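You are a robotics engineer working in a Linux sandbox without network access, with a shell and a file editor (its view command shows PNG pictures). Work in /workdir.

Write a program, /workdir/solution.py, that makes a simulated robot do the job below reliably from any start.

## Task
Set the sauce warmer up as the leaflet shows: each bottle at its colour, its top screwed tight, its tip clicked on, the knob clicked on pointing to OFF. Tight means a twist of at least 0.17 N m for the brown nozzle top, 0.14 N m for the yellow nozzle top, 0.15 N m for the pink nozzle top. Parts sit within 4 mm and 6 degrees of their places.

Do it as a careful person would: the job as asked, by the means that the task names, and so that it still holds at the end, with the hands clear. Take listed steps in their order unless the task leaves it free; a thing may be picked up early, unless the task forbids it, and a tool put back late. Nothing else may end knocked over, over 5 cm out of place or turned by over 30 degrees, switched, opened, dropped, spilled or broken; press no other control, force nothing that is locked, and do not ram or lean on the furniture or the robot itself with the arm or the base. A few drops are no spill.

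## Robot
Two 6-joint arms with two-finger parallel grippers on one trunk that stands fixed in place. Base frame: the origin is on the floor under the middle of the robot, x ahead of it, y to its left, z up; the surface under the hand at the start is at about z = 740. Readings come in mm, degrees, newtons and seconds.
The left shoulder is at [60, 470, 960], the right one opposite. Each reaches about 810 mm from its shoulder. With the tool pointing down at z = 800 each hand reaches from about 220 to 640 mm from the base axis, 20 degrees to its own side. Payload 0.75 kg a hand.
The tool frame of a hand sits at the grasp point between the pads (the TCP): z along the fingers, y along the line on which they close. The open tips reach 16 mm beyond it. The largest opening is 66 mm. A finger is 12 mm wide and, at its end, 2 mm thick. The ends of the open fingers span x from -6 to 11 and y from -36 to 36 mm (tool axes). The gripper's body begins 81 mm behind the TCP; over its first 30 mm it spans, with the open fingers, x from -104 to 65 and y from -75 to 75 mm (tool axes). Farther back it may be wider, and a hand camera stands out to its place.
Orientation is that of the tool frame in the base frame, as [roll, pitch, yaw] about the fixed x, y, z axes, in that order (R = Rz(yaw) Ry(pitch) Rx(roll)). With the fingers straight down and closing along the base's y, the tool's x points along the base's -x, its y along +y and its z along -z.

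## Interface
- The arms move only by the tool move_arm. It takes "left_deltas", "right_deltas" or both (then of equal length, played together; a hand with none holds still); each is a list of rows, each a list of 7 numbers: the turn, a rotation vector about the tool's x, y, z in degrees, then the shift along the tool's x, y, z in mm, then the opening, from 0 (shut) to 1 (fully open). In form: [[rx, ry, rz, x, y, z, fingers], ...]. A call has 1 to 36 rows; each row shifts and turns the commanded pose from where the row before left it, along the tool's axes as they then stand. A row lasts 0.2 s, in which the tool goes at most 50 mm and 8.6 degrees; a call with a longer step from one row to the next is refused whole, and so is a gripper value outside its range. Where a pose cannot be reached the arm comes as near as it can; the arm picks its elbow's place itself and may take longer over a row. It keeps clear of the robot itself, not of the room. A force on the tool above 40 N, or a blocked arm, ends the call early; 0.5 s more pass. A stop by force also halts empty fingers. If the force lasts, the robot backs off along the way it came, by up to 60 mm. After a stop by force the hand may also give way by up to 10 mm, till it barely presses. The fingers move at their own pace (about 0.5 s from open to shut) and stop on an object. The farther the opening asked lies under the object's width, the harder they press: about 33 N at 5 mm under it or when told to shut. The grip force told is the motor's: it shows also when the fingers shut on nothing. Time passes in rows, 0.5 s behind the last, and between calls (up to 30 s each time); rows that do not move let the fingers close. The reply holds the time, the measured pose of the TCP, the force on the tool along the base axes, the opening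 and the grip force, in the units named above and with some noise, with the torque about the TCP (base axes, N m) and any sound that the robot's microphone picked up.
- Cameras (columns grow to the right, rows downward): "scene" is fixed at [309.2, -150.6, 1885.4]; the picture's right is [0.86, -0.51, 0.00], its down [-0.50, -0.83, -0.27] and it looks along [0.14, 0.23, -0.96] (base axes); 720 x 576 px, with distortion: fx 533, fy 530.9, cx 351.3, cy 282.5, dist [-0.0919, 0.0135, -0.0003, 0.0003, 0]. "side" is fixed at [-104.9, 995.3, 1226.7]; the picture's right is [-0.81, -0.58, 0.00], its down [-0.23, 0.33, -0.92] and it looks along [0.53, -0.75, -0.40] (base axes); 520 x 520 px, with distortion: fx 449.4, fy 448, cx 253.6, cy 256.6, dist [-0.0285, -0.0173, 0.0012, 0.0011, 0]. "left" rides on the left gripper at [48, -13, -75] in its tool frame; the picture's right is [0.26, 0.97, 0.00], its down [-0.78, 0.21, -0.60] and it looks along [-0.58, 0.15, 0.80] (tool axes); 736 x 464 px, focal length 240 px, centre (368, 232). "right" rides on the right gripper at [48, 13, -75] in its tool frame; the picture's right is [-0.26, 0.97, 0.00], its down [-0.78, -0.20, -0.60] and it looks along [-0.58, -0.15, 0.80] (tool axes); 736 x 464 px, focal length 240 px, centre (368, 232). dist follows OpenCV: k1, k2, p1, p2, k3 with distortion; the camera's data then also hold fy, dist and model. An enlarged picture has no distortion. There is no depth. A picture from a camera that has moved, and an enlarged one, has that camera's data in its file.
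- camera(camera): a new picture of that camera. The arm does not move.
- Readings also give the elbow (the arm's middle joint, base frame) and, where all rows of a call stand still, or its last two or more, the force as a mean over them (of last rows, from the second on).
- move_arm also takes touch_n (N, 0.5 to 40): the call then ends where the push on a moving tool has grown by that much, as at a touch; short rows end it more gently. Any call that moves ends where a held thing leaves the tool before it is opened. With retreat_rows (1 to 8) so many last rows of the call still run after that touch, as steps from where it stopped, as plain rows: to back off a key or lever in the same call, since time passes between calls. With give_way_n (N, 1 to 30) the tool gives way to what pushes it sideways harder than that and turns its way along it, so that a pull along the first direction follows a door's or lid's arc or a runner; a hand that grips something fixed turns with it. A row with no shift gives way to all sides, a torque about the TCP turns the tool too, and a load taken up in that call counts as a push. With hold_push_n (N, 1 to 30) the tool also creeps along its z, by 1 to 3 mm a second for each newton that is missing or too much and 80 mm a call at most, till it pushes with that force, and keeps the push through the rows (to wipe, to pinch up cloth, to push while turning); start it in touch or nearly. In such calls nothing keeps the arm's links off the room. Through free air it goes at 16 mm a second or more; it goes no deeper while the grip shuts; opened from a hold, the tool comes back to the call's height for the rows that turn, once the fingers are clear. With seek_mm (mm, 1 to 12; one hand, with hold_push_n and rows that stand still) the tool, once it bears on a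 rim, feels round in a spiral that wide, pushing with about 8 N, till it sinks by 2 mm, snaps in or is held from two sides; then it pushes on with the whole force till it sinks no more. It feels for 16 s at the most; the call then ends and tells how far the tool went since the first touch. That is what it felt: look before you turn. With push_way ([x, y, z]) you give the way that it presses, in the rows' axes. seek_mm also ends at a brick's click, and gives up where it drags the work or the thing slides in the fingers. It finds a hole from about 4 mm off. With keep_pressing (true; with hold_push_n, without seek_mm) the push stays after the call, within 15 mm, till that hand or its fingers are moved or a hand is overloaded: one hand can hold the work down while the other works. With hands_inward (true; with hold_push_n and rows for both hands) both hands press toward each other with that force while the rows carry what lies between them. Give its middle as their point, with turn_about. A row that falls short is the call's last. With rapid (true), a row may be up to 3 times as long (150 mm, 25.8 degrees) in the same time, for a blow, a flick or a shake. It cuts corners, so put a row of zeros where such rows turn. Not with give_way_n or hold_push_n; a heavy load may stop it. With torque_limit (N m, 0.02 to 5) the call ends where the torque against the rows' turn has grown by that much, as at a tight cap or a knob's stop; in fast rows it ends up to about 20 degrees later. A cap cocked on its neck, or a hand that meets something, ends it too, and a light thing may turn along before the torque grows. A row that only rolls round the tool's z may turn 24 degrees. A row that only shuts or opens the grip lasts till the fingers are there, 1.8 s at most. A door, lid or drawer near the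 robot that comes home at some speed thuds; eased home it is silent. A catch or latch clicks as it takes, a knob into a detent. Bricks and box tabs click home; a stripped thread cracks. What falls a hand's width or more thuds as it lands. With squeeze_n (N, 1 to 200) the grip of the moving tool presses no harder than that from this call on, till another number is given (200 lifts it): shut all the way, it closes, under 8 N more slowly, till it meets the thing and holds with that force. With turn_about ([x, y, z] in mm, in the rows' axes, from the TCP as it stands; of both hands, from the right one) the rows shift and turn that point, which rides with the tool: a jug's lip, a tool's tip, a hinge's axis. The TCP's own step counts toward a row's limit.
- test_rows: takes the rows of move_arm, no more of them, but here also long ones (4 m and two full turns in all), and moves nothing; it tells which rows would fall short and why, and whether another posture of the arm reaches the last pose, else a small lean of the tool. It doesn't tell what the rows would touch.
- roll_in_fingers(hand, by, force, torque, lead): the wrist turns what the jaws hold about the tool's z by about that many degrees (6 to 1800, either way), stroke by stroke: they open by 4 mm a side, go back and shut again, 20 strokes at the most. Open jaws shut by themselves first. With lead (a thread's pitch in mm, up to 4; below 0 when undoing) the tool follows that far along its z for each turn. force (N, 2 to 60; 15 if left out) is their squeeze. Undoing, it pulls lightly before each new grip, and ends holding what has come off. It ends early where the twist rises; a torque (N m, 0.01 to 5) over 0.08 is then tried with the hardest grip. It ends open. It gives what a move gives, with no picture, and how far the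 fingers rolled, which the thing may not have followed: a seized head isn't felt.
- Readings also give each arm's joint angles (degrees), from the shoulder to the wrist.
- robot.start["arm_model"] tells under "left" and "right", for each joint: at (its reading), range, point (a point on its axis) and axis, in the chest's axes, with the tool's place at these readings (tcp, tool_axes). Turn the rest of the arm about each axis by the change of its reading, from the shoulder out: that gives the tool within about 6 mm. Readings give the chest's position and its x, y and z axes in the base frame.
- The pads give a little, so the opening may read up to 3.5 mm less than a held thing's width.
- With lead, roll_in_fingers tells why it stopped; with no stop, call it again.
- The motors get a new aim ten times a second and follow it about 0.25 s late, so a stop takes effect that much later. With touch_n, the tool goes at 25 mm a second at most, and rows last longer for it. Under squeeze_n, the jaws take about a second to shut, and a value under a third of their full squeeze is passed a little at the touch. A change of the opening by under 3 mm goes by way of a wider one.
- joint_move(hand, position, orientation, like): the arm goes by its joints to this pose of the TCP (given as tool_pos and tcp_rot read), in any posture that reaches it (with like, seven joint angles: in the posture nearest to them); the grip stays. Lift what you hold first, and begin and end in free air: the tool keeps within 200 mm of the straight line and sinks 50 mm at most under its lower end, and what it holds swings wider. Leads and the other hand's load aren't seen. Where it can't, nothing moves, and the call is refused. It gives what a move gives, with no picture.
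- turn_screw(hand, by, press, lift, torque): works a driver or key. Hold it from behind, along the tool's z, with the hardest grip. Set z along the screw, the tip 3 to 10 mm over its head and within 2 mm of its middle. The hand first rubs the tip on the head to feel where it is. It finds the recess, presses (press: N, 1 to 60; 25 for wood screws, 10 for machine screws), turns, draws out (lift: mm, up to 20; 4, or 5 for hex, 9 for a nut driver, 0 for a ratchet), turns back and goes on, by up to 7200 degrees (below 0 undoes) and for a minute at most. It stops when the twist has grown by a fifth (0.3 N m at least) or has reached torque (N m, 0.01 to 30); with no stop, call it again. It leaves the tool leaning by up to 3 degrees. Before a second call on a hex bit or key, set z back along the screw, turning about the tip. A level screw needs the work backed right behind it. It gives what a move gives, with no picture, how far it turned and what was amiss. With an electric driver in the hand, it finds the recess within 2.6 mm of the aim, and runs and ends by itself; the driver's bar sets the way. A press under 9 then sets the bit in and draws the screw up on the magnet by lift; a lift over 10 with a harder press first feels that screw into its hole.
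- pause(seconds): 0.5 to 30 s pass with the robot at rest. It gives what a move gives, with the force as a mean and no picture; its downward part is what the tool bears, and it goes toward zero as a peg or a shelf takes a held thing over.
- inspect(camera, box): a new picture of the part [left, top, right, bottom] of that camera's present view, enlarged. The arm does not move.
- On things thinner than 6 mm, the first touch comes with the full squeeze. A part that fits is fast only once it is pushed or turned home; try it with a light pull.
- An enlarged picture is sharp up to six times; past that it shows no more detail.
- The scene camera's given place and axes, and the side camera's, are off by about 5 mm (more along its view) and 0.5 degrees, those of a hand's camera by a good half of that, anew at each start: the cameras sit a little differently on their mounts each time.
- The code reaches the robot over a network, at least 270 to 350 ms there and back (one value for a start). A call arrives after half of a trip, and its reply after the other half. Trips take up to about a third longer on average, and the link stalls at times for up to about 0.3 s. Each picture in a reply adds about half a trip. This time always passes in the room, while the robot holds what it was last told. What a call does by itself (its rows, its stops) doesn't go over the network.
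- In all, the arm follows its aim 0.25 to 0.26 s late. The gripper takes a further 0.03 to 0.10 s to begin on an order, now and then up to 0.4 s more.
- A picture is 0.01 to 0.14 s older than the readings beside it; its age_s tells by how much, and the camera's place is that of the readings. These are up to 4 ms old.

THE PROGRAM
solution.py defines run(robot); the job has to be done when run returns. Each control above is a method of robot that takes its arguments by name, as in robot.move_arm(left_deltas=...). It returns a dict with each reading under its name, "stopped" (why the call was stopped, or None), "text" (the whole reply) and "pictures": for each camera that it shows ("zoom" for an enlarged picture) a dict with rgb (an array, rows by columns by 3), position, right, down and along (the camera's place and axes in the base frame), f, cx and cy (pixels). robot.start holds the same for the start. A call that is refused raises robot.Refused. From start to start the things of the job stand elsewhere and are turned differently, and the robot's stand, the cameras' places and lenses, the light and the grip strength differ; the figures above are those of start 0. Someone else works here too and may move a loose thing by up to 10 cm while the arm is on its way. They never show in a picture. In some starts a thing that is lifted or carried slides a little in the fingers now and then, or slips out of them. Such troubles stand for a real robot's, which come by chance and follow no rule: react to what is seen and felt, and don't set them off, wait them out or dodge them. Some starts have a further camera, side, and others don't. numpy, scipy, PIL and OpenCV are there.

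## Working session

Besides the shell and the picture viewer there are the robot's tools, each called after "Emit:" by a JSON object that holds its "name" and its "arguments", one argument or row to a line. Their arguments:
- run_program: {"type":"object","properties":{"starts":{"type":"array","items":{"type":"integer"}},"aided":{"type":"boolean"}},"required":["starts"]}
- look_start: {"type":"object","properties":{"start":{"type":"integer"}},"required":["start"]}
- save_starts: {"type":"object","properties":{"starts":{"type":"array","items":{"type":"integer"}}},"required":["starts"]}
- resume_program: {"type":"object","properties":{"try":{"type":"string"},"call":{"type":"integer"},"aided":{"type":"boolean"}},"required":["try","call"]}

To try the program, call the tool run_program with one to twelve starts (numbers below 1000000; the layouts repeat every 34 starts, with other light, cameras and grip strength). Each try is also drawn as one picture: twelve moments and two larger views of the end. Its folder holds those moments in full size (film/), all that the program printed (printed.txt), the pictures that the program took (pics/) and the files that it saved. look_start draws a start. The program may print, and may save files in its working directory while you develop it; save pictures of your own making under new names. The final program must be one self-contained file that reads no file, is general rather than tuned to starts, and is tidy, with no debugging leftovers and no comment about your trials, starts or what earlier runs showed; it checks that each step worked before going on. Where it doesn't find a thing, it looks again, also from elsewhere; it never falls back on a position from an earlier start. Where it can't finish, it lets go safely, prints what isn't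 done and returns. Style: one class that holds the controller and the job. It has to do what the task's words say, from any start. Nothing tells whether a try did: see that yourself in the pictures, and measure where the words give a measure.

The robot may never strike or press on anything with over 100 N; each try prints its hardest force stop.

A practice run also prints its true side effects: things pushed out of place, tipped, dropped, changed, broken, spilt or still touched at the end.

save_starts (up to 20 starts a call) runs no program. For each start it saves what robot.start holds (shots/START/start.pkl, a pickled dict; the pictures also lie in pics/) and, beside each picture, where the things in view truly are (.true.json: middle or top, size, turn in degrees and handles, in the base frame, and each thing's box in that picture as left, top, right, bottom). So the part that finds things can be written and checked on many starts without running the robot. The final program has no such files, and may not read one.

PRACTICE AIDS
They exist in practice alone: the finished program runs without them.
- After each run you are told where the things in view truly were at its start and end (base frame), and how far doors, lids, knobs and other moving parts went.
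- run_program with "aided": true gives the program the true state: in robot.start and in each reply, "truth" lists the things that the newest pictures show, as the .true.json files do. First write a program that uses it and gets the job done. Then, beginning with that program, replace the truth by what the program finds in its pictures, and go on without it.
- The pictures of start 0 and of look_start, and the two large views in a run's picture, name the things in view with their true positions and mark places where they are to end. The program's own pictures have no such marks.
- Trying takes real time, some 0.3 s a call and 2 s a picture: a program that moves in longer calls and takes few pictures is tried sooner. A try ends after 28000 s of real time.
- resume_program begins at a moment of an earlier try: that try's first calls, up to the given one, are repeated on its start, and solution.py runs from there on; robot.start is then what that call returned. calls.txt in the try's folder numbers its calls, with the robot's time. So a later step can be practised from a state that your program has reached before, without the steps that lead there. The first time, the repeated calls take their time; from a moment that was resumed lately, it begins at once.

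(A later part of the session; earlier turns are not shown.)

View /workdir/view/m.png

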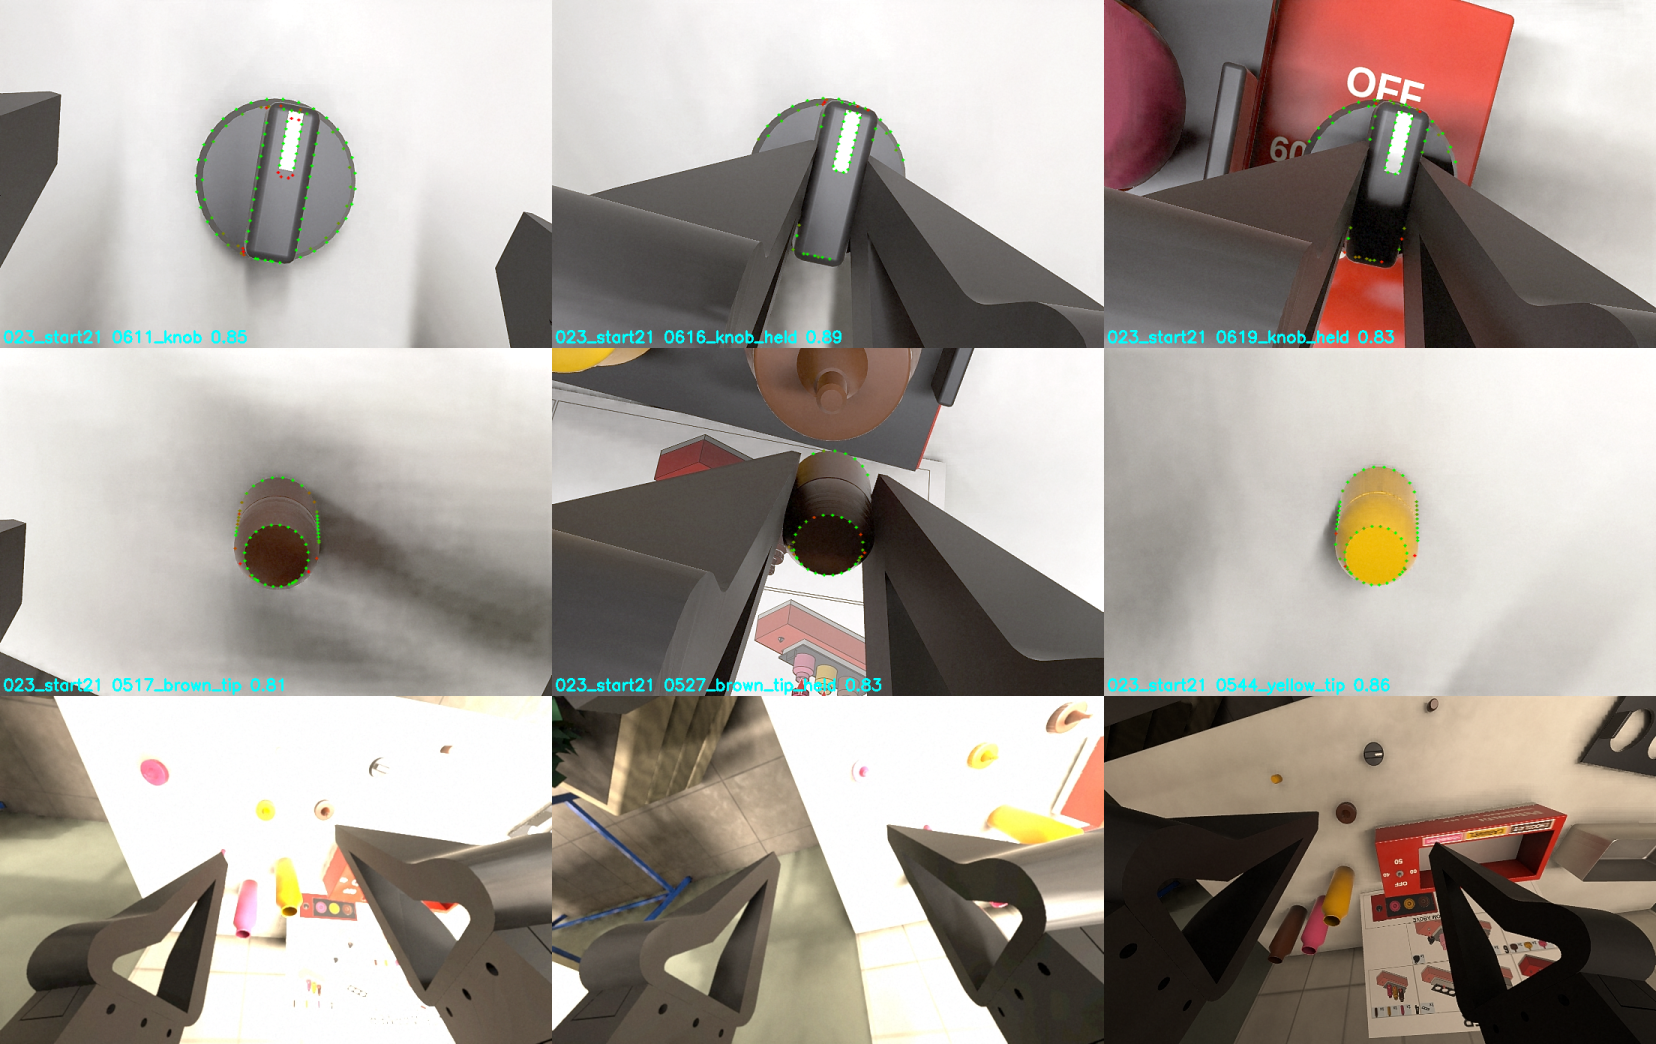

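```bash
cd /workdir && wc -l src/*.py tools/*.py
```

```text
   113 src/a_kin.py
   118 src/b_shape.py
   186 src/c_parts.py
   280 src/d_see.py
   248 src/e_ctrl.py
   253 src/f_look.py
   198 src/g_hand.py
   218 src/h_job.py
    43 tools/boxfit.py
    58 tools/bundle.py
    44 tools/dev.py
    59 tools/devjob.py
    40 tools/f1.py
    31 tools/f2.py
    85 tools/geo.py
    26 tools/kinfit.py
    17 tools/mont.py
    20 tools/ortho0.py
    26 tools/plancheck.py
    39 tools/refine.py
    26 tools/servo.py
    20 tools/servo2.py
    40 tools/servo3.py
     3 tools/sub.py
     8 tools/truth.py
  2199 total
```

```bash
cd /workdir && cat src/a_kin.py src/b_shape.py src/c_parts.py
```

```text
import functools
import itertools
import math
from types import SimpleNamespace

import cv2
import numpy as np
from scipy.optimize import least_squares
from scipy.spatial import ConvexHull
from scipy.spatial.transform import Rotation

# ----------------------------------------------------------------------------------------------
# Poses (4 x 4, mm) and the arm's kinematics (joint angles in radians, the left arm unmirrored)
# ----------------------------------------------------------------------------------------------
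HANDS = ("left", "right")
SHOULDER = {"left": np.array([60.0, 470.0, 960.0]), "right": np.array([60.0, -470.0, 960.0])}
UPPER_ARM, UPPER_BEND, FOREARM, HAND_LENGTH = 305.85, math.radians(11.23), 300.0, 199.8
JOINT_LOW = np.radians([-170, -100, 6, -170, -100, -170])
JOINT_HIGH = np.radians([170, 69, 172, 170, 123, 170])
FULL_OPENING = 66.0
UP = np.array([0.0, 0.0, 1.0])
DEG = math.pi / 180


def unit(v):
    return v / np.maximum(np.linalg.norm(v, axis=-1, keepdims=True), 1e-12)


def wrap(angle, period=2 * math.pi):
    return (angle + period / 2) % period - period / 2


def rot(vector):
    return cv2.Rodrigues(np.asarray(vector, float))[0]


def rotvec(matrix):
    return Rotation.from_matrix(matrix).as_rotvec()


def rot_y(angle):
    c, s = math.cos(angle), math.sin(angle)
    return np.array([[c, 0, s], [0, 1, 0], [-s, 0, c]])


def rot_z(angle):
    c, s = math.cos(angle), math.sin(angle)
    return np.array([[c, -s, 0], [s, c, 0], [0, 0, 1]])


def pose(position=(0, 0, 0), rotation=None):
    T = np.eye(4)
    T[:3, 3] = position
    if rotation is not None:
        T[:3, :3] = rotation
    return T


def inv(T):
    return pose(-T[:3, :3].T @ T[:3, 3], T[:3, :3].T)


def apply(T, points):
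    return np.asarray(points, float) @ T[:3, :3].T + T[:3, 3]


def shifted(T, by):
    return pose(T[:3, 3] + by, T[:3, :3])


def yaw_of(T):
    return math.atan2(T[1, 0], T[0, 0])


def forward(hand, q, with_axes=False):
    """Tool pose for joint angles; with_axes also gives each joint's axis and a point on it."""
    waist = rot_z(q[0])
    elbow = SHOULDER[hand] + UPPER_ARM * (waist @ rot_y(q[1] + UPPER_BEND))[:, 2]
    fore = waist @ rot_y(q[1] + q[2]) @ rot_z(q[3])
    wrist = elbow + FOREARM * fore[:, 2]
    tool = fore @ rot_y(q[4]) @ rot_z(q[5])
    T = pose(wrist + HAND_LENGTH * tool[:, 2], tool)
    if not with_axes:
        return T
    axes = np.array([UP, waist[:, 1], waist[:, 1], fore[:, 2], fore[:, 1], tool[:, 2]])
    return T, axes, np.array([SHOULDER[hand], SHOULDER[hand], elbow, wrist, wrist, wrist])


def jacobian(hand, q):
    T, axes, points = forward(hand, q, True)
    return np.vstack([np.cross(axes, T[:3, 3] - points).T, axes.T])


def inverse(hand, T):
    """Joint angles (elbow up, wrist bent down) for a tool pose, or None when out of reach."""
    wrist = T[:3, 3] - HAND_LENGTH * T[:3, 2] - SHOULDER[hand]
    cosine = (wrist @ wrist - UPPER_ARM ** 2 - FOREARM ** 2) / (2 * UPPER_ARM * FOREARM)
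    if abs(cosine) > 1:
        return None
    bend = math.acos(cosine)
    lean = math.atan2(math.hypot(wrist[0], wrist[1]), wrist[2])
    lean -= math.atan2(FOREARM * math.sin(bend), UPPER_ARM + FOREARM * cosine)
    q = [math.atan2(wrist[1], wrist[0]), lean - UPPER_BEND, bend + UPPER_BEND]
    R = (rot_z(q[0]) @ rot_y(q[1] + q[2])).T @ T[:3, :3]
    return np.array(q + [math.atan2(R[1, 2], R[0, 2]), math.acos(np.clip(R[2, 2], -1, 1)),
                         math.atan2(R[2, 1], -R[2, 0])])


def tool_down(heading, tilt=0.0, towards=None):
    """Tool axes with the fingers down and the camera looking along `heading`; with `tilt` the
    fingers point out by that much in the direction `towards`."""
    towards = heading if towards is None else towards
    return rot_z(towards) @ rot_y(-tilt) @ rot_z(heading - towards) @ rot_y(math.pi)
from a_kin import *  #DEV


# ----------------------------------------------------------------------------------------------
# Shapes. An edge sample is a row: point, tangent and the normals of the two faces that meet there.
# ----------------------------------------------------------------------------------------------
def circle(radius, count, x=0.0, y=0.0):
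    """Points and tangents round a circle, anticlockwise."""
    a = (np.arange(count) + 0.5) * 2 * math.pi / count
    return np.c_[x + radius * np.cos(a), y + radius * np.sin(a), -np.sin(a), np.cos(a)]


def rectangle(length, width, counts, x=0.0, y=0.0, corner=2.0):
    """Points and tangents along the straight sides of a rectangle, anticlockwise."""
    sides = []
    for k, (along, across) in enumerate([(length, width), (width, length)] * 2):
        s = (np.arange(counts[k % 2]) + 0.5) / counts[k % 2] - 0.5
        t = rot_z(k * math.pi / 2)[:2, 0]
        points = np.outer(s * (along - 2 * corner), t) + np.array([t[1], -t[0]]) * across / 2
        sides.append(np.c_[points + [x, y], np.tile(t, (len(s), 1))])
    return np.vstack(sides)


def level(outline, z):
    return np.c_[outline[:, :2], np.full(len(outline), float(z))]


def rim(outline, z, above=90.0, below=0.0):
    """A level edge; above and below are the elevations of its faces' normals (180: a hole)."""
    out = np.c_[outline[:, 3], -outline[:, 2], np.zeros(len(outline))]
    normals = [out * math.cos(a * DEG) + UP * math.sin(a * DEG) for a in (above, below)]
    return np.hstack([level(outline, z), level(outline[:, 2:], 0)] + normals)


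def line(start, end, count, normal, other):
    start, end = np.array(start, float), np.array(end, float)
    points = start + np.outer((np.arange(count) + 0.5) / count, end - start)
    return np.c_[points, np.tile(np.r_[unit(end - start), normal, other], (count, 1))]


def posts(length, width, low, high, count, x=0.0):
    """The four upright edges of a box."""
    return np.vstack([line([x + i * length / 2, j * width / 2, low],
                           [x + i * length / 2, j * width / 2, high], count, [i, 0, 0], [0, j, 0])
                      for i in (-1, 1) for j in (-1, 1)])


def moved_edges(T, edges):
    turned = (edges.reshape(-1, 3) @ T[:3, :3].T).reshape(-1, 12)
    turned[:, :3] += T[:3, 3]
    return turned


def grid(*values):
    return np.array(list(itertools.product(*values)), float)


def shape(edges, solids, profile=()):
    """A shape from its edge samples and the corner points of its convex pieces."""
    corners = np.vstack(solids)
    planes = [np.unique(ConvexHull(s).equations.round(5), axis=0) for s in solids]
    middle = (corners.min(0) + corners.max(0)) / 2
    return SimpleNamespace(edges=np.vstack(edges), planes=planes, solids=solids, corners=corners,
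                           profile=np.array(profile, float), middle=middle,
                           height=corners[:, 2].max(),
                           radius=np.linalg.norm(corners[:, :2], axis=1).max(),
                           bound=np.linalg.norm(corners - middle, axis=1).max())


def turned(profile, pieces, counts, edges=(), solids=()):
    """A shape turned from (radius, height) pairs; pieces are the profile's convex stretches."""
    steps = np.diff(profile, axis=0)
    slopes = np.r_[-90, np.degrees(np.arctan2(-steps[:, 0], steps[:, 1])), 90]
    rims = [rim(circle(r, n), z, slopes[k + 1], slopes[k])
            for k, ((r, z), n) in enumerate(zip(profile, counts)) if n]
    hulls = [np.vstack([level(circle(r, 16), z) for r, z in profile[a:b + 1]]) for a, b in pieces]
    return shape(rims + list(edges), hulls + list(solids), profile)


def outline_from(body, eye):
    """Edge samples as seen from eye, those of a turned shape's flanks included: points, tangents,
    outward directions, which of them show (a rounded edge only in outline) and which are outline."""
    E = body.edges
    to_eye = unit(eye - E[:, :3])
    first, second = (np.sum(E[:, k:k + 3] * to_eye, axis=1) > 0 for k in (6, 9))
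    alike = np.sum(E[:, 6:9] * E[:, 9:], axis=1)
    shows = np.where((alike > 0.7) & (alike < 0.9999), first ^ second, first | second)
    parts = [(E[:, :3], E[:, 3:6], E[:, 6:9] + E[:, 9:], shows, first ^ second)]
    for (r0, z0), (r1, z1) in zip(body.profile, body.profile[1:]):
        count = int(min(16, (z1 - z0) // 1.6))
        if not count:
            continue
        cosine = (r0 + (eye[2] - z0) * (r1 - r0) / (z1 - z0)) / (math.hypot(*eye[:2]) + 1e-9)
        for side in (-1, 1):
            a = math.atan2(eye[1], eye[0]) + side * math.acos(np.clip(cosine, -1, 1))
            out = rot_z(a)[:, 0]
            L = line(out * r0 + UP * z0, out * r1 + UP * z1, count, out, out)
            seen = np.full(count, abs(cosine) < 0.9)
            parts.append((L[:, :3], L[:, 3:6], L[:, 6:9], seen, seen))
    return [np.concatenate(column) for column in zip(*parts)]


def hidden(body, points, eye, margin):
    """Which points the body, grown by margin, hides from the eye (all in the body's frame)."""
    result = np.zeros(len(points), bool)
    for planes in body.planes:
        at_point = points @ planes[:, :3].T + planes[:, 3] - margin
        at_eye = planes[:, :3] @ eye + planes[:, 3] - margin
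        crossing = at_point / (at_point - at_eye + 1e-9)
        enter = np.where(at_point > 0, np.where(at_eye > 0, 2.0, crossing), 0.0).max(1)
        leave = np.where((at_point <= 0) & (at_eye > 0), crossing, 1.0).min(1)
        result |= enter < leave
    return result


def distance(body, points):
    """About how far points (in the body's frame) lie outside the body."""
    return np.min([(points @ p[:, :3].T + p[:, 3]).max(1) for p in body.planes], axis=0)
from b_shape import *  #DEV


# ----------------------------------------------------------------------------------------------
# The parts, each in its own frame with the origin under its middle. The housing's x runs toward
# the knob and its y toward OFF; the knob's y is its pointer.
# ----------------------------------------------------------------------------------------------
TABLE = 740.0
COLOURS = ("brown", "yellow", "pink")
TIGHT = {"brown": 0.17, "yellow": 0.14, "pink": 0.15}
WELL = np.array([-32.3, 5.9, 20.0])
SHAFT = np.array([119.1, 6.0, 87.0])
HOLE_PITCH = 71.0
NO_POINTS = np.zeros((0, 3))


def described(body, core=NO_POINTS, ring=NO_POINTS, period=None):
    """Adds points that show the part's colour (core), points beside it that don't (ring), and
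    the turn after which it looks the same again (None: it is round)."""
    body.core, body.ring, body.period = core, ring, period
    return body


def housing_shape():
    x, y, _ = WELL
    edges = [rim(rectangle(311.6, 131.4, (36, 18)), 83.7),
             rim(rectangle(226.2, 95.2, (28, 14), x, y), 83.7, below=180),
             rim(rectangle(311.6, 131.4, (16, 8)), 20, above=0),
             rim(circle(7.1, 16, *SHAFT[:2]), 87), posts(311.6, 131.4, 20, 83.7, 7)]
    edges += [rim(rectangle(69, 14.4, (5, 2), -35 + 71.4 * k, -53), 83.7, below=90)
              for k in (-1, 0, 1)]
    walls = [grid((-156, 156), (-66, y - 48), (0, 83.7)), grid((-156, 156), (y + 48, 66), (0, 83.7)),
             grid((-156, x - 113), (-66, 66), (0, 83.7)), grid((x + 113, 156), (-66, 66), (0, 83.7))]
    core = np.vstack([grid((92, 120, 147), (-52, -38, 52), (83.7,)),
                      grid((-130, -80, -30, 20), (60,), (83.7,))])
    return described(shape(edges, walls), core, period=2 * math.pi)


def pan_shape():
    edges = [rim(rectangle(222.8, 92.8, (30, 12), corner=10), 83),
             rim(rectangle(223.5, 93, (12, 5), corner=10), 0, above=0, below=-90),
             rim(rectangle(220.4, 89.8, (16, 6), corner=10), 1.2, above=180, below=90)]
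    walls = [grid((-111.4, 111.4), (45 * s, 46.4 * s), (0, 83)) for s in (-1, 1)]
    walls += [grid((110 * s, 111.4 * s), (-46.4, 46.4), (0, 83)) for s in (-1, 1)]
    return described(shape(edges, walls + [grid((-111, 111), (-46, 46), (0, 1.2))]), period=math.pi)


def plate_shape():
    edges = [rim(rectangle(232, 98, (24, 10)), 12.2)]
    edges += [rim(circle(27.1, 24, k * HOLE_PITCH), 12.2, below=180) for k in (-1, 0, 1)]
    solids = [grid((-116, 116), (-49, 49), (8.5, 12.2))]
    for x in (-113.3, 113.3):
        edges += [rim(rectangle(4.6, 31.4, (1, 6), x, corner=1), 32), posts(4.6, 31.4, 12, 32, 3, x)]
        solids.append(grid((x - 2.3, x + 2.3), (-15.7, 15.7), (12, 32)))
    core = grid((-104, -36, 36, 104), (-36, 36), (12.2,))
    ring = np.vstack([grid((-71, 0, 71), (0,), (12.2,)), grid((-60, 60), (-68, 68), (12.2,))])
    return described(shape(edges, solids), core, ring, math.pi)


def leaflet_shape():
    sheet = pose([0, -96, 4.5], rot([60.1 * DEG, 0, 0]))
    edges = [rim(rectangle(421, 300, (30, 20), 0, 150), 0, below=90),
             rim(rectangle(159, 65, (24, 12), 101, 43), 0, below=90)]
    solid = np.vstack([apply(sheet, grid((-210, 210), (0, 300), (0,))),
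                       grid((-210, 210), (-96, 96), (0,))])
    core = apply(sheet, grid((150, 176), (18, 68), (0.5,)))
    return described(shape([moved_edges(sheet, e) for e in edges], [solid]), core,
                     period=2 * math.pi)


def bottle_shape():
    body = turned([(24.5, 0), (26, 1.8), (26, 123.6), (16, 134.3), (16, 148.6)],
                  [(0, 3), (3, 4)], [0, 24, 64, 0, 40], [rim(circle(15, 40), 148.6, below=180)])
    return described(body, grid((0,), (-17, 0, 17), (25, 70, 112)), grid((0,), (-35, 35), (40, 110)))


def top_shape():
    body = turned([(19.9, 0), (20, 16), (8.9, 16), (4.4, 32), (3.4, 32), (3.4, 42)],
                  [(0, 1), (2, 3), (4, 5)], [32, 48, 16, 0, 0, 12])
    return described(body, level(circle(13, 8), 12), grid((-8, 8), (-27, 27), (8,)))


def tip_shape():
    body = turned([(6.75, 0), (6.75, 14), (5.1, 18.8)], [(0, 2)], [24, 16, 24])
    return described(body, level(circle(2.5, 4), 11), grid((-3, 3), (-13, 13), (10,)))


def knob_shape():
    body = turned([(16.9, 0), (16.9, 7.5), (15.6, 12)], [(0, 2)], [32, 32, 24],
                  [rim(rectangle(9.6, 28, (4, 12)), 25.5), posts(9.6, 28, 12, 25.5, 3),
                   rim(rectangle(3, 11, (2, 8), 0, 7.5, 0), 26, below=90)],
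                  [grid((-4.8, 4.8), (-14, 14), (12, 25.5))])
    return described(body, level(circle(11, 8), 8), level(circle(26, 8), 8), 2 * math.pi)


SHAPES = {"housing": housing_shape(), "leaflet": leaflet_shape(), "pan": pan_shape(),
          "plate": plate_shape(), "bottle": bottle_shape(), "top": top_shape(),
          "tip": tip_shape(), "knob": knob_shape()}


# For each kind: what it sits in, where, and how deep it goes in before it rests.
SEATS = {"pan": ("housing", WELL, 63.7), "plate": ("pan", (0, 0, 74.5), 8.5),
         "bottle": ("plate", (0, 0, -71), 83.2), "top": ("{} bottle", (0, 0, 142.9), 5.7),
         "tip": ("{} top", (0, 0, 32.3), 9.7), "knob": ("housing", SHAFT, 8.4)}
THREAD_TURN, THREAD_DEPTH = 720 * DEG, 6.0


def kind_of(name):
    return name.split()[-1]


def shape_of(name):
    return SHAPES[kind_of(name)]


def holder_of(name):
    return SEATS[kind_of(name)][0].format(name.split()[0])


def colour_of(name):
    return {"housing": "red", "leaflet": "red", "plate": "black", "knob": "black",
            "pan": None}.get(name, name.split()[0])


# ----------------------------------------------------------------------------------------------
# The hand, in the tool's frame
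# ----------------------------------------------------------------------------------------------
MOUNT = {"left": pose([48, -12.7, -75], rot(np.radians([-31.146, -23.976, 72.432]))),
         "right": pose([48, 12.7, -75], rot(np.radians([-25.673, -33.356, 100.788])))}
PADS = np.array([2.0, 0.0, 13.0])


def fingers_shape(opening):
    edges, solids = [], []
    for s in (-1, 1):
        def at(x, out, z):
            return [x, s * (opening / 2 + out), z]
        inward = [0, -s, 0]
        edges += [line(at(-2.2, 0.6, 16.7), at(8.6, 0.6, 16.7), 10, inward, [0, 0, 1]),
                  line(at(-2.2, 0.6, 16.7), at(-20.4, 5.6, -34.8), 16, inward, [-1, 0, 0]),
                  line(at(8.6, 0.6, 16.7), at(15.4, 7.3, -34.8), 8, inward, [1, 0, 0]),
                  line(at(7.7, 2.8, 16.7), at(18.2, 25.1, -34.8), 16, [1, 0, 0], [0, s, 0])]
        solids.append(np.array([at(-2.2, 0.6, 16.7), at(8.6, 0.6, 16.7), at(7.7, 2.8, 16.7),
                                at(-28, 10, -60), at(18.5, 11, -60), at(23, 35, -60),
                                at(-25, 33, -60)]))
    return shape(edges, solids)


def hand_balls(opening):
    """Balls (x, y, z, radius) that cover the fingers, the gripper's body and its two cameras."""
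    balls = [[x, s * (opening / 2 + out), z, radius] for s in (-1, 1)
             for xs, out, z, radius in (((-1, 3, 7), 1.5, 14, 2), ((-3, 2, 7), 4, 6, 3.5),
                                        ((-5, 1, 7), 7, -4, 5.5), ((-9, 0, 8), 11, -18, 8),
                                        ((-13, -2, 9), 15, -34, 10), ((-19, -4, 11), 20, -52, 13),
                                        ((-14, 10), 20, -72, 15))
             for x in xs]
    return np.vstack([balls, grid((-18, 4, 26), (-61, -40, -20, 0, 20, 40, 61), (-95,), (16,)),
                      grid((54,), (-13, 13), (-82,), (15,)),
                      grid((-50, -82), (-10, 10), (-116,), (24,)),
                      grid((0,), (0,), (-135, -170, -200), (38,))])


def grips_at(x, y, floor, width, opening, tilts, spins, heading=0.0, cost=0.0):
    """Grips that pinch a part at (x, y) with the fingertips down to `floor`, one for each tilt.
    Each may also be taken turned about the part's axis, by any of `spins` equal steps."""
    grips = []
    for tilt in tilts:
        R = tool_down(heading * DEG, tilt * DEG)
        lowest = min(R[2] @ (-2.2, 0, 16.7), R[2] @ (8.6, 0, 16.7))
        at = np.r_[(x, y) - R[:2] @ PADS, floor - lowest]
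        angles = np.arange(spins) * 2 * math.pi / spins
        grips.append(SimpleNamespace(poses=[pose(rotation=rot_z(a)) @ pose(at, R) for a in angles],
                                     spins=angles, width=width, opening=opening,
                                     cost=cost + abs(tilt) / 10))
    return grips


BOTH_WAYS = (0, 8, -8, 16, -16, 24, -24, 32)
GRIPS = {"pan": sum((grips_at(0, y, 66, 1.4, 30, BOTH_WAYS, 2) for y in (-45.8, 45.8)), []),
         "plate": sum((grips_at(0, 38 * s, 4, 21.8, 42, BOTH_WAYS, 2)
                       + grips_at(35.5 * s, 0, 4, 17.5, 38, BOTH_WAYS, 2, 90) for s in (-1, 1)), []),
         "bottle": grips_at(0, 0, 97, 51.8, 66, (0, 6, 12, 20, 30, 40, 50, 60, 70, 80), 24),
         "top": grips_at(0, 0, 5, 39.8, 56, (0, 4, 8, 12, 16, 22, 30, 38), 24),
         "tip": grips_at(0, 0, 5, 13.5, 32, (0, 5, 10, 16, 22, 30, 38), 24),
         "knob": (grips_at(0, 0, 14, 9.6, 28, BOTH_WAYS, 2, 90)
                  + grips_at(0, 0, 2.5, 33.8, 50, (0, 8, 16, 24, 32, 38), 24, cost=3))}
```

```bash
cd /workdir && cat src/d_see.py
```

```text
from c_parts import *  #DEV


# ----------------------------------------------------------------------------------------------
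# Pictures
# ----------------------------------------------------------------------------------------------
def make_view(picture, white):
    axes = np.c_[picture["right"], picture["down"], picture["along"]]
    return SimpleNamespace(image=picture["rgb"].astype(np.float32) / np.float32(white),
                           f=float(picture["f"]), fy=float(picture.get("fy", picture["f"])),
                           cx=float(picture["cx"]) - 0.5, cy=float(picture["cy"]) - 0.5,
                           dist=[float(k) for k in picture.get("dist", ())][:2], layers={},
                           told=pose(picture["position"], Rotation.from_matrix(axes).as_matrix()))


def white_of(picture):
    """The colour cast of a camera, from the bright and nearly grey pixels of a whole picture."""
    pixels = picture["rgb"].reshape(-1, 3).astype(float) + 1
    pixels = pixels[(pixels.min(1) > 0.55 * pixels.max(1)) & (pixels.max(1) < 248)]
    pixels = pixels[pixels[:, 1] >= np.percentile(pixels[:, 1], 75)]
    return np.median(pixels / pixels[:, :1], axis=0)


def project(view, points):
    """Pixels of points given in the camera's frame; what lies behind it falls far outside."""
    depth = np.maximum(points[..., 2], 1.0)
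    x, y = points[..., 0] / depth, points[..., 1] / depth
    if view.dist:
        r2 = np.minimum(x * x + y * y, 1.5)
        gain = 1 + r2 * (view.dist[0] + view.dist[1] * r2)
        x, y = x * gain, y * gain
    return np.stack([view.f * x + view.cx, view.fy * y + view.cy], axis=-1)


def sample(image, pixels):
    return cv2.remap(image, pixels.astype(np.float32, copy=False), None, cv2.INTER_LINEAR)


def nudged(T, step, about):
    """T after a turn step[:3] about the point `about` and a shift step[3:], in its own axes."""
    R = rot(step[:3])
    return T @ pose(about + step[3:] - R @ about, R)


def step_to(T, other, about):
    """The step that nudges T onto another pose."""
    change = inv(T) @ other
    return np.r_[rotvec(change[:3, :3]), apply(change, about) - about]


def visible_edges(view, body, T, blockers):
    """The body's edge samples that the picture shows. T and the blockers' poses are in the
    camera's frame. Gives the points, their pixels and outward normals there, and the silhouette."""
    eye = inv(T)[:3, 3]
    points, tangents, outward, seen, silhouette = outline_from(body, eye)
    placed = apply(T, points)
    pixels = project(view, placed)
    seen = seen & ~hidden(body, points, eye, -0.3)
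    whole = max(seen.sum(), 1)
    seen &= np.all((pixels > 3) & (pixels < np.array(view.image.shape[1::-1]) - 4), axis=1)
    for other, where, margin in blockers:
        back = inv(where)
        seen[seen] = ~hidden(other, apply(back, placed[seen]), back[:3, 3], margin)
    along = unit(project(view, apply(T, points + 0.1 * tangents)) - pixels)
    lengths = np.linalg.norm(np.cross(tangents, unit(eye - points)), axis=1)
    normals = along[:, ::-1] * [1, -1]
    away = project(view, apply(T, points + 0.1 * outward)) - pixels
    normals *= np.where(np.sum(normals * away, axis=1) < 0, -1, 1)[:, None]
    return SimpleNamespace(points=points[seen], tangents=tangents[seen], pixels=pixels[seen],
                           normals=normals[seen], silhouette=silhouette[seen], lengths=lengths[seen],
                           index=np.flatnonzero(seen),  #DEV
                           share=seen.sum() / whole)


def contrast(change, brightness):
    """How strong a colour change is, with a change of hue counting more than one of shade."""
    relative = change / (brightness + 25)
    shade = relative.mean(-1, keepdims=True)
    return np.sqrt(shade[..., 0] ** 2 + 3 * np.sum((relative - shade) ** 2, axis=-1))


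def edge_peaks(view, seen, reach, stride):
    """Places (pixels along the normal) and strengths of the picture's edges near each sample."""
    steps = np.arange(-math.ceil(reach / stride) - 3, math.ceil(reach / stride) + 4) * stride
    pixels = seen.pixels[:, None] + steps[:, None] * seen.normals[:, None]
    side = (seen.normals[:, ::-1] * [stride, -stride])[:, None]
    colours = sum(sample(view.image, pixels + k * side) for k in (-1.5, -0.5, 0.5, 1.5)) / 4
    change = colours[:, 2:] - colours[:, :-2]
    strength = contrast(change, cv2.blur(colours, (5, 1))[:, 1:-1])[:, 1:-1]
    size = contrast(change, colours.mean(1, keepdims=True))
    before, here, after = size[:, :-2], size[:, 1:-1], size[:, 2:]
    peak = (here > before) & (here >= after)
    shift = 0.5 * (after - before) / np.maximum(2 * here - before - after, 1e-6)
    inside = np.all((pixels > 2) & (pixels < np.array(view.image.shape[1::-1]) - 3), axis=2)
    strength = strength ** 2 / (strength ** 2 + 0.07 ** 2) * (0.7 + np.minimum(strength, 0.3))
    return steps[2:-2] + np.where(peak, shift, 0) * stride, strength * (peak & inside[:, 2:-2])


def fit_edges(view, body, T, spread, reach, blockers=(), prior=None):
    """Fits the body's pose in the camera's frame to the picture's edges, starting from T.
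    spread: six likely steps away from prior, as columns; reach: how far to look (mm).
    Gives the pose, what the picture tells of it (information matrix) and the share of edges met."""
    prior, stiffness = T if prior is None else prior, np.linalg.inv(spread @ spread.T)
    scale = view.f / max(apply(T, body.middle)[2], 40.0)
    stride = float(np.clip(scale / 6, 1, 2))
    fine = max(0.7, 0.17 * scale)
    result = SimpleNamespace(pose=T, information=np.zeros((6, 6)), support=0.0, share=0.0)
    for width in np.geomspace(max(reach * scale / 2, 2 * fine), fine, 4):
        seen = visible_edges(view, body, T, blockers)
        if len(seen.points) < 12:
            return result
        places, strengths = edge_peaks(view, seen, 2.5 * width + 2, stride)
        rows = np.arange(len(places))
        for _ in range(4):
            def offsets(step):
                pixels = project(view, apply(nudged(T, step, body.middle), seen.points))
                return np.sum((pixels - seen.pixels) * seen.normals, axis=1)
            now = offsets(np.zeros(6))
            J = np.stack([(offsets(step) - now) * 1e4 for step in np.eye(6) * 1e-4], axis=1)
            likely = strengths * np.exp(-0.5 * ((places - now[:, None]) / width) ** 2)
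            best = likely.argmax(1)
            weights = likely[rows, best] * seen.lengths
            information = J.T @ (J * weights[:, None]) / (2 * width) ** 2
            pull = J.T @ (weights * (places[rows, best] - now)) / (2 * width) ** 2
            pull += stiffness @ step_to(T, prior, body.middle)
            T = nudged(T, np.linalg.solve(information + stiffness, pull), body.middle)
    return SimpleNamespace(pose=T, information=information, support=weights.sum() / seen.lengths.sum(),
                           seen=seen, weights=weights / seen.lengths, found=seen.pixels + seen.normals * places[rows, best][:, None],  #DEV
                           share=seen.share)


def edge_field(image, blur):
    """For each pixel the direction of the edges near it, as the cosine and sine of twice the angle;
    a clean edge gives about 1."""
    smooth = cv2.GaussianBlur(image, (0, 0), 0.7)
    slopes = []
    for dx in (1, 0):
        relative = cv2.Sobel(smooth, cv2.CV_32F, dx, 1 - dx, scale=0.25) / (smooth + 25)
        shade = relative.mean(2, keepdims=True)
        slopes.append(0.58 * shade + 1.7 * (relative - shade))
    gx, gy = slopes
    field = np.dstack([np.sum(gx * gx - gy * gy, axis=2), np.sum(2 * gx * gy, axis=2)])
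    size = np.linalg.norm(field, axis=2)
    field /= (cv2.dilate(size, np.ones((3, 3))) + 0.06 ** 2)[..., None]
    return cv2.GaussianBlur(field, (0, 0), blur) * math.hypot(blur, 1)


def placed_at(poses, points):
    """Points under many poses at once: poses x points x 3."""
    poses = poses.astype(np.float32)
    return np.float32(points) @ poses[:, :3, :3].transpose(0, 2, 1) + poses[:, None, :3, 3]


def edge_match(view, field, poses, points, tangents):
    """How well each edge sample meets an edge of the picture, under each pose; also its pixel."""
    pixels = project(view, placed_at(poses, points))
    along = project(view, placed_at(poses, points + tangents)) - pixels
    x, y = along[..., 0], along[..., 1]
    found = sample(field, pixels)
    match = (found[..., 0] * (y * y - x * x) - found[..., 1] * 2 * x * y) / (x * x + y * y + 1e-9)
    return np.clip(match, -0.3, 1), pixels


def reduced(view, factor):
    """The same view with a smaller picture."""
    if factor >= 1:
        return view
    image = cv2.resize(view.image, None, fx=factor, fy=factor, interpolation=cv2.INTER_AREA)
    return SimpleNamespace(**{**vars(view), "image": image, "f": view.f * factor,
                              "fy": view.fy * factor, "cx": (view.cx + 0.5) * factor - 0.5,
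                              "cy": (view.cy + 0.5) * factor - 0.5})


def colour_map(image, colour):
    """How much each pixel looks like a part of this colour, from 0 to 1."""
    hue, saturation, value = cv2.split(cv2.cvtColor(image + 3, cv2.COLOR_RGB2HSV))
    if colour == "black":
        coarse = cv2.resize(value, (32, 24), interpolation=cv2.INTER_AREA)
        around = cv2.resize(cv2.dilate(coarse, np.ones((5, 5))), value.shape[::-1])
        return np.clip((0.72 - value / around) / 0.2, 0, 1) * np.clip((0.28 - saturation) / 0.12, 0, 1)
    middle, width, pale = {"red": (3, 11, 0.2), "brown": (16, 13, 0.1), "yellow": (39, 14, 0.18),
                           "pink": (-19, 14, 0.15)}[colour]
    return (np.clip((width - np.abs(wrap(hue - middle, 360))) / 5, 0, 1)
            * np.clip((saturation - pale) / 0.15, 0, 1))


def layer(view, zoom, what):
    """The view reduced by about `zoom`, and its edge field (what = None) or a colour's map."""
    step = int(np.clip(round(-2 * math.log2(zoom)), 0, 8))
    if (step, "view") not in view.layers:
        view.layers[step, "view"] = reduced(view, 2 ** (-step / 2))
    small = view.layers[step, "view"]
    if (step, what) not in view.layers:
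        view.layers[step, what] = (colour_map(small.image, what) if what
                                   else edge_field(small.image, 1.0))
    return small, view.layers[step, what]


def free_mask(view, blockers):
    """1 where none of the blockers (poses in the camera's frame) covers the picture."""
    mask = np.ones(view.image.shape[:2], np.float32)
    for body, where, _ in blockers:
        for solid in body.solids:
            pixels = np.clip(project(view, apply(where, solid)), -2e4, 2e4).astype(np.int32)
            cv2.fillConvexPoly(mask, cv2.convexHull(pixels), 0)
    return cv2.erode(mask, np.ones((9, 9)))


def rate(view, name, poses, step, blockers=None):
    """How well the part fits the picture at each pose (camera's frame, about `step` mm apart), and
    how much of it is in view. With blockers the poses lie close together and what hides the part
    is allowed for; without, they may lie anywhere on the table."""
    body, colour = shape_of(name), colour_of(name)
    core, ring = body.core, body.ring
    if blockers is None:
        eye = [400, 0, 500] if body.profile.size else [0, -300, 3000]
        points, tangents, _, seen, silhouette = outline_from(body, np.array(eye, float))
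        seen = np.flatnonzero(silhouette if body.profile.size else seen)
        seen = seen[::math.ceil(len(seen) / (16 if body.profile.size else 48))]
        points, tangents, share = points[seen], tangents[seen], 1.0
        depth = np.percentile(np.linalg.norm(poses[:, :3, 3], axis=1), 20) * 0.8
    else:
        T = poses[len(poses) // 2]
        seen = visible_edges(view, body, T, blockers)
        points, tangents, share = seen.points, seen.tangents, seen.share
        depth = max(apply(T, body.middle)[2], 60)
        if len(points) < 10:
            return np.zeros(len(poses)), np.zeros(len(poses))
    zoom = 1.6 * depth / (step * view.f)
    small, field = layer(view, zoom, None)
    free = cv2.resize(view.free, small.image.shape[1::-1], interpolation=cv2.INTER_AREA)
    match, pixels = edge_match(small, field, poses, points, tangents)
    shown = sample(free, pixels)
    score = np.sum(match * shown, axis=1) / (shown.sum(1) + 2)
    if colour:
        pixels = project(small, placed_at(poses, np.vstack([core, ring])))
        clear = sample(free, pixels)
        tone = sample(layer(view, zoom, colour)[1], pixels) * clear
        inner, outer = (tone[:, part].sum(1) / (clear[:, part].sum(1) + 0.3)
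                        for part in (slice(len(core)), slice(len(core), None)))
        weight = 0.55 if body.profile.size else 0.25
        score = (1 - weight) * score + weight * (inner - 0.7 * outer)
    return score, shown.mean(1) * share


def fit_part(view, name, T, spread, blockers):
    """Fits a part that lies within about twice `spread` of T, from the starts that look best."""
    body = shape_of(name)
    steps = np.random.default_rng(0).normal(size=(2001, 6)) @ spread.T
    steps[1000] = 0
    poses = np.tile(np.eye(4), (len(steps), 1, 1))
    poses[:, :3, :3] = Rotation.from_rotvec(steps[:, :3]).as_matrix()
    poses[:, :3, 3] = body.middle + steps[:, 3:] - poses[:, :3, :3] @ body.middle
    poses = T @ poses
    step = np.abs(spread[3:]).max() / 3
    starts = np.argsort(-rate(view, name, poses, step, blockers)[0])[[0, 1, 3, 8]]
    fits = [fit_edges(view, body, poses[k], spread, 1 + step, blockers, T) for k in (1000, *starts)]
    return max(fits, key=lambda fit: fit.support
               - 0.01 * np.sum(np.linalg.solve(spread, step_to(T, fit.pose, body.middle)) ** 2))


def pointing(view, T):
    """The knob's pose, turned round if its white mark lies on the other half of the bar."""
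    mark = grid((-0.6, 0.6), (5, 7, 9, 11), (26,))
    ahead, behind = (sample(view.image, project(view, apply(T, mark * [1, s, 1]))[None]).mean()
                     for s in (1, -1))
    return T if ahead > behind else T @ pose(rotation=rot_z(math.pi))


def tone(view, name, T):  #DEV
    colours = sample(view.image, project(view, apply(T, np.vstack([shape_of(name).core, [[0, 0, 0]]])))[None])  #DEV
    return np.array([colour_map(colours, c).mean() for c in COLOURS])  #DEV
def upright(places):
    """Poses on the table from rows of x, y and yaw."""
    poses = np.tile(np.eye(4, dtype=np.float32), (len(places), 1, 1))
    poses[:, :2, 3], poses[:, 2, 3] = places[:, :2], TABLE
    poses[:, 0, 0] = poses[:, 1, 1] = np.cos(places[:, 2])
    poses[:, 1, 0] = np.sin(places[:, 2])
    poses[:, 0, 1] = -poses[:, 1, 0]
    return poses
```

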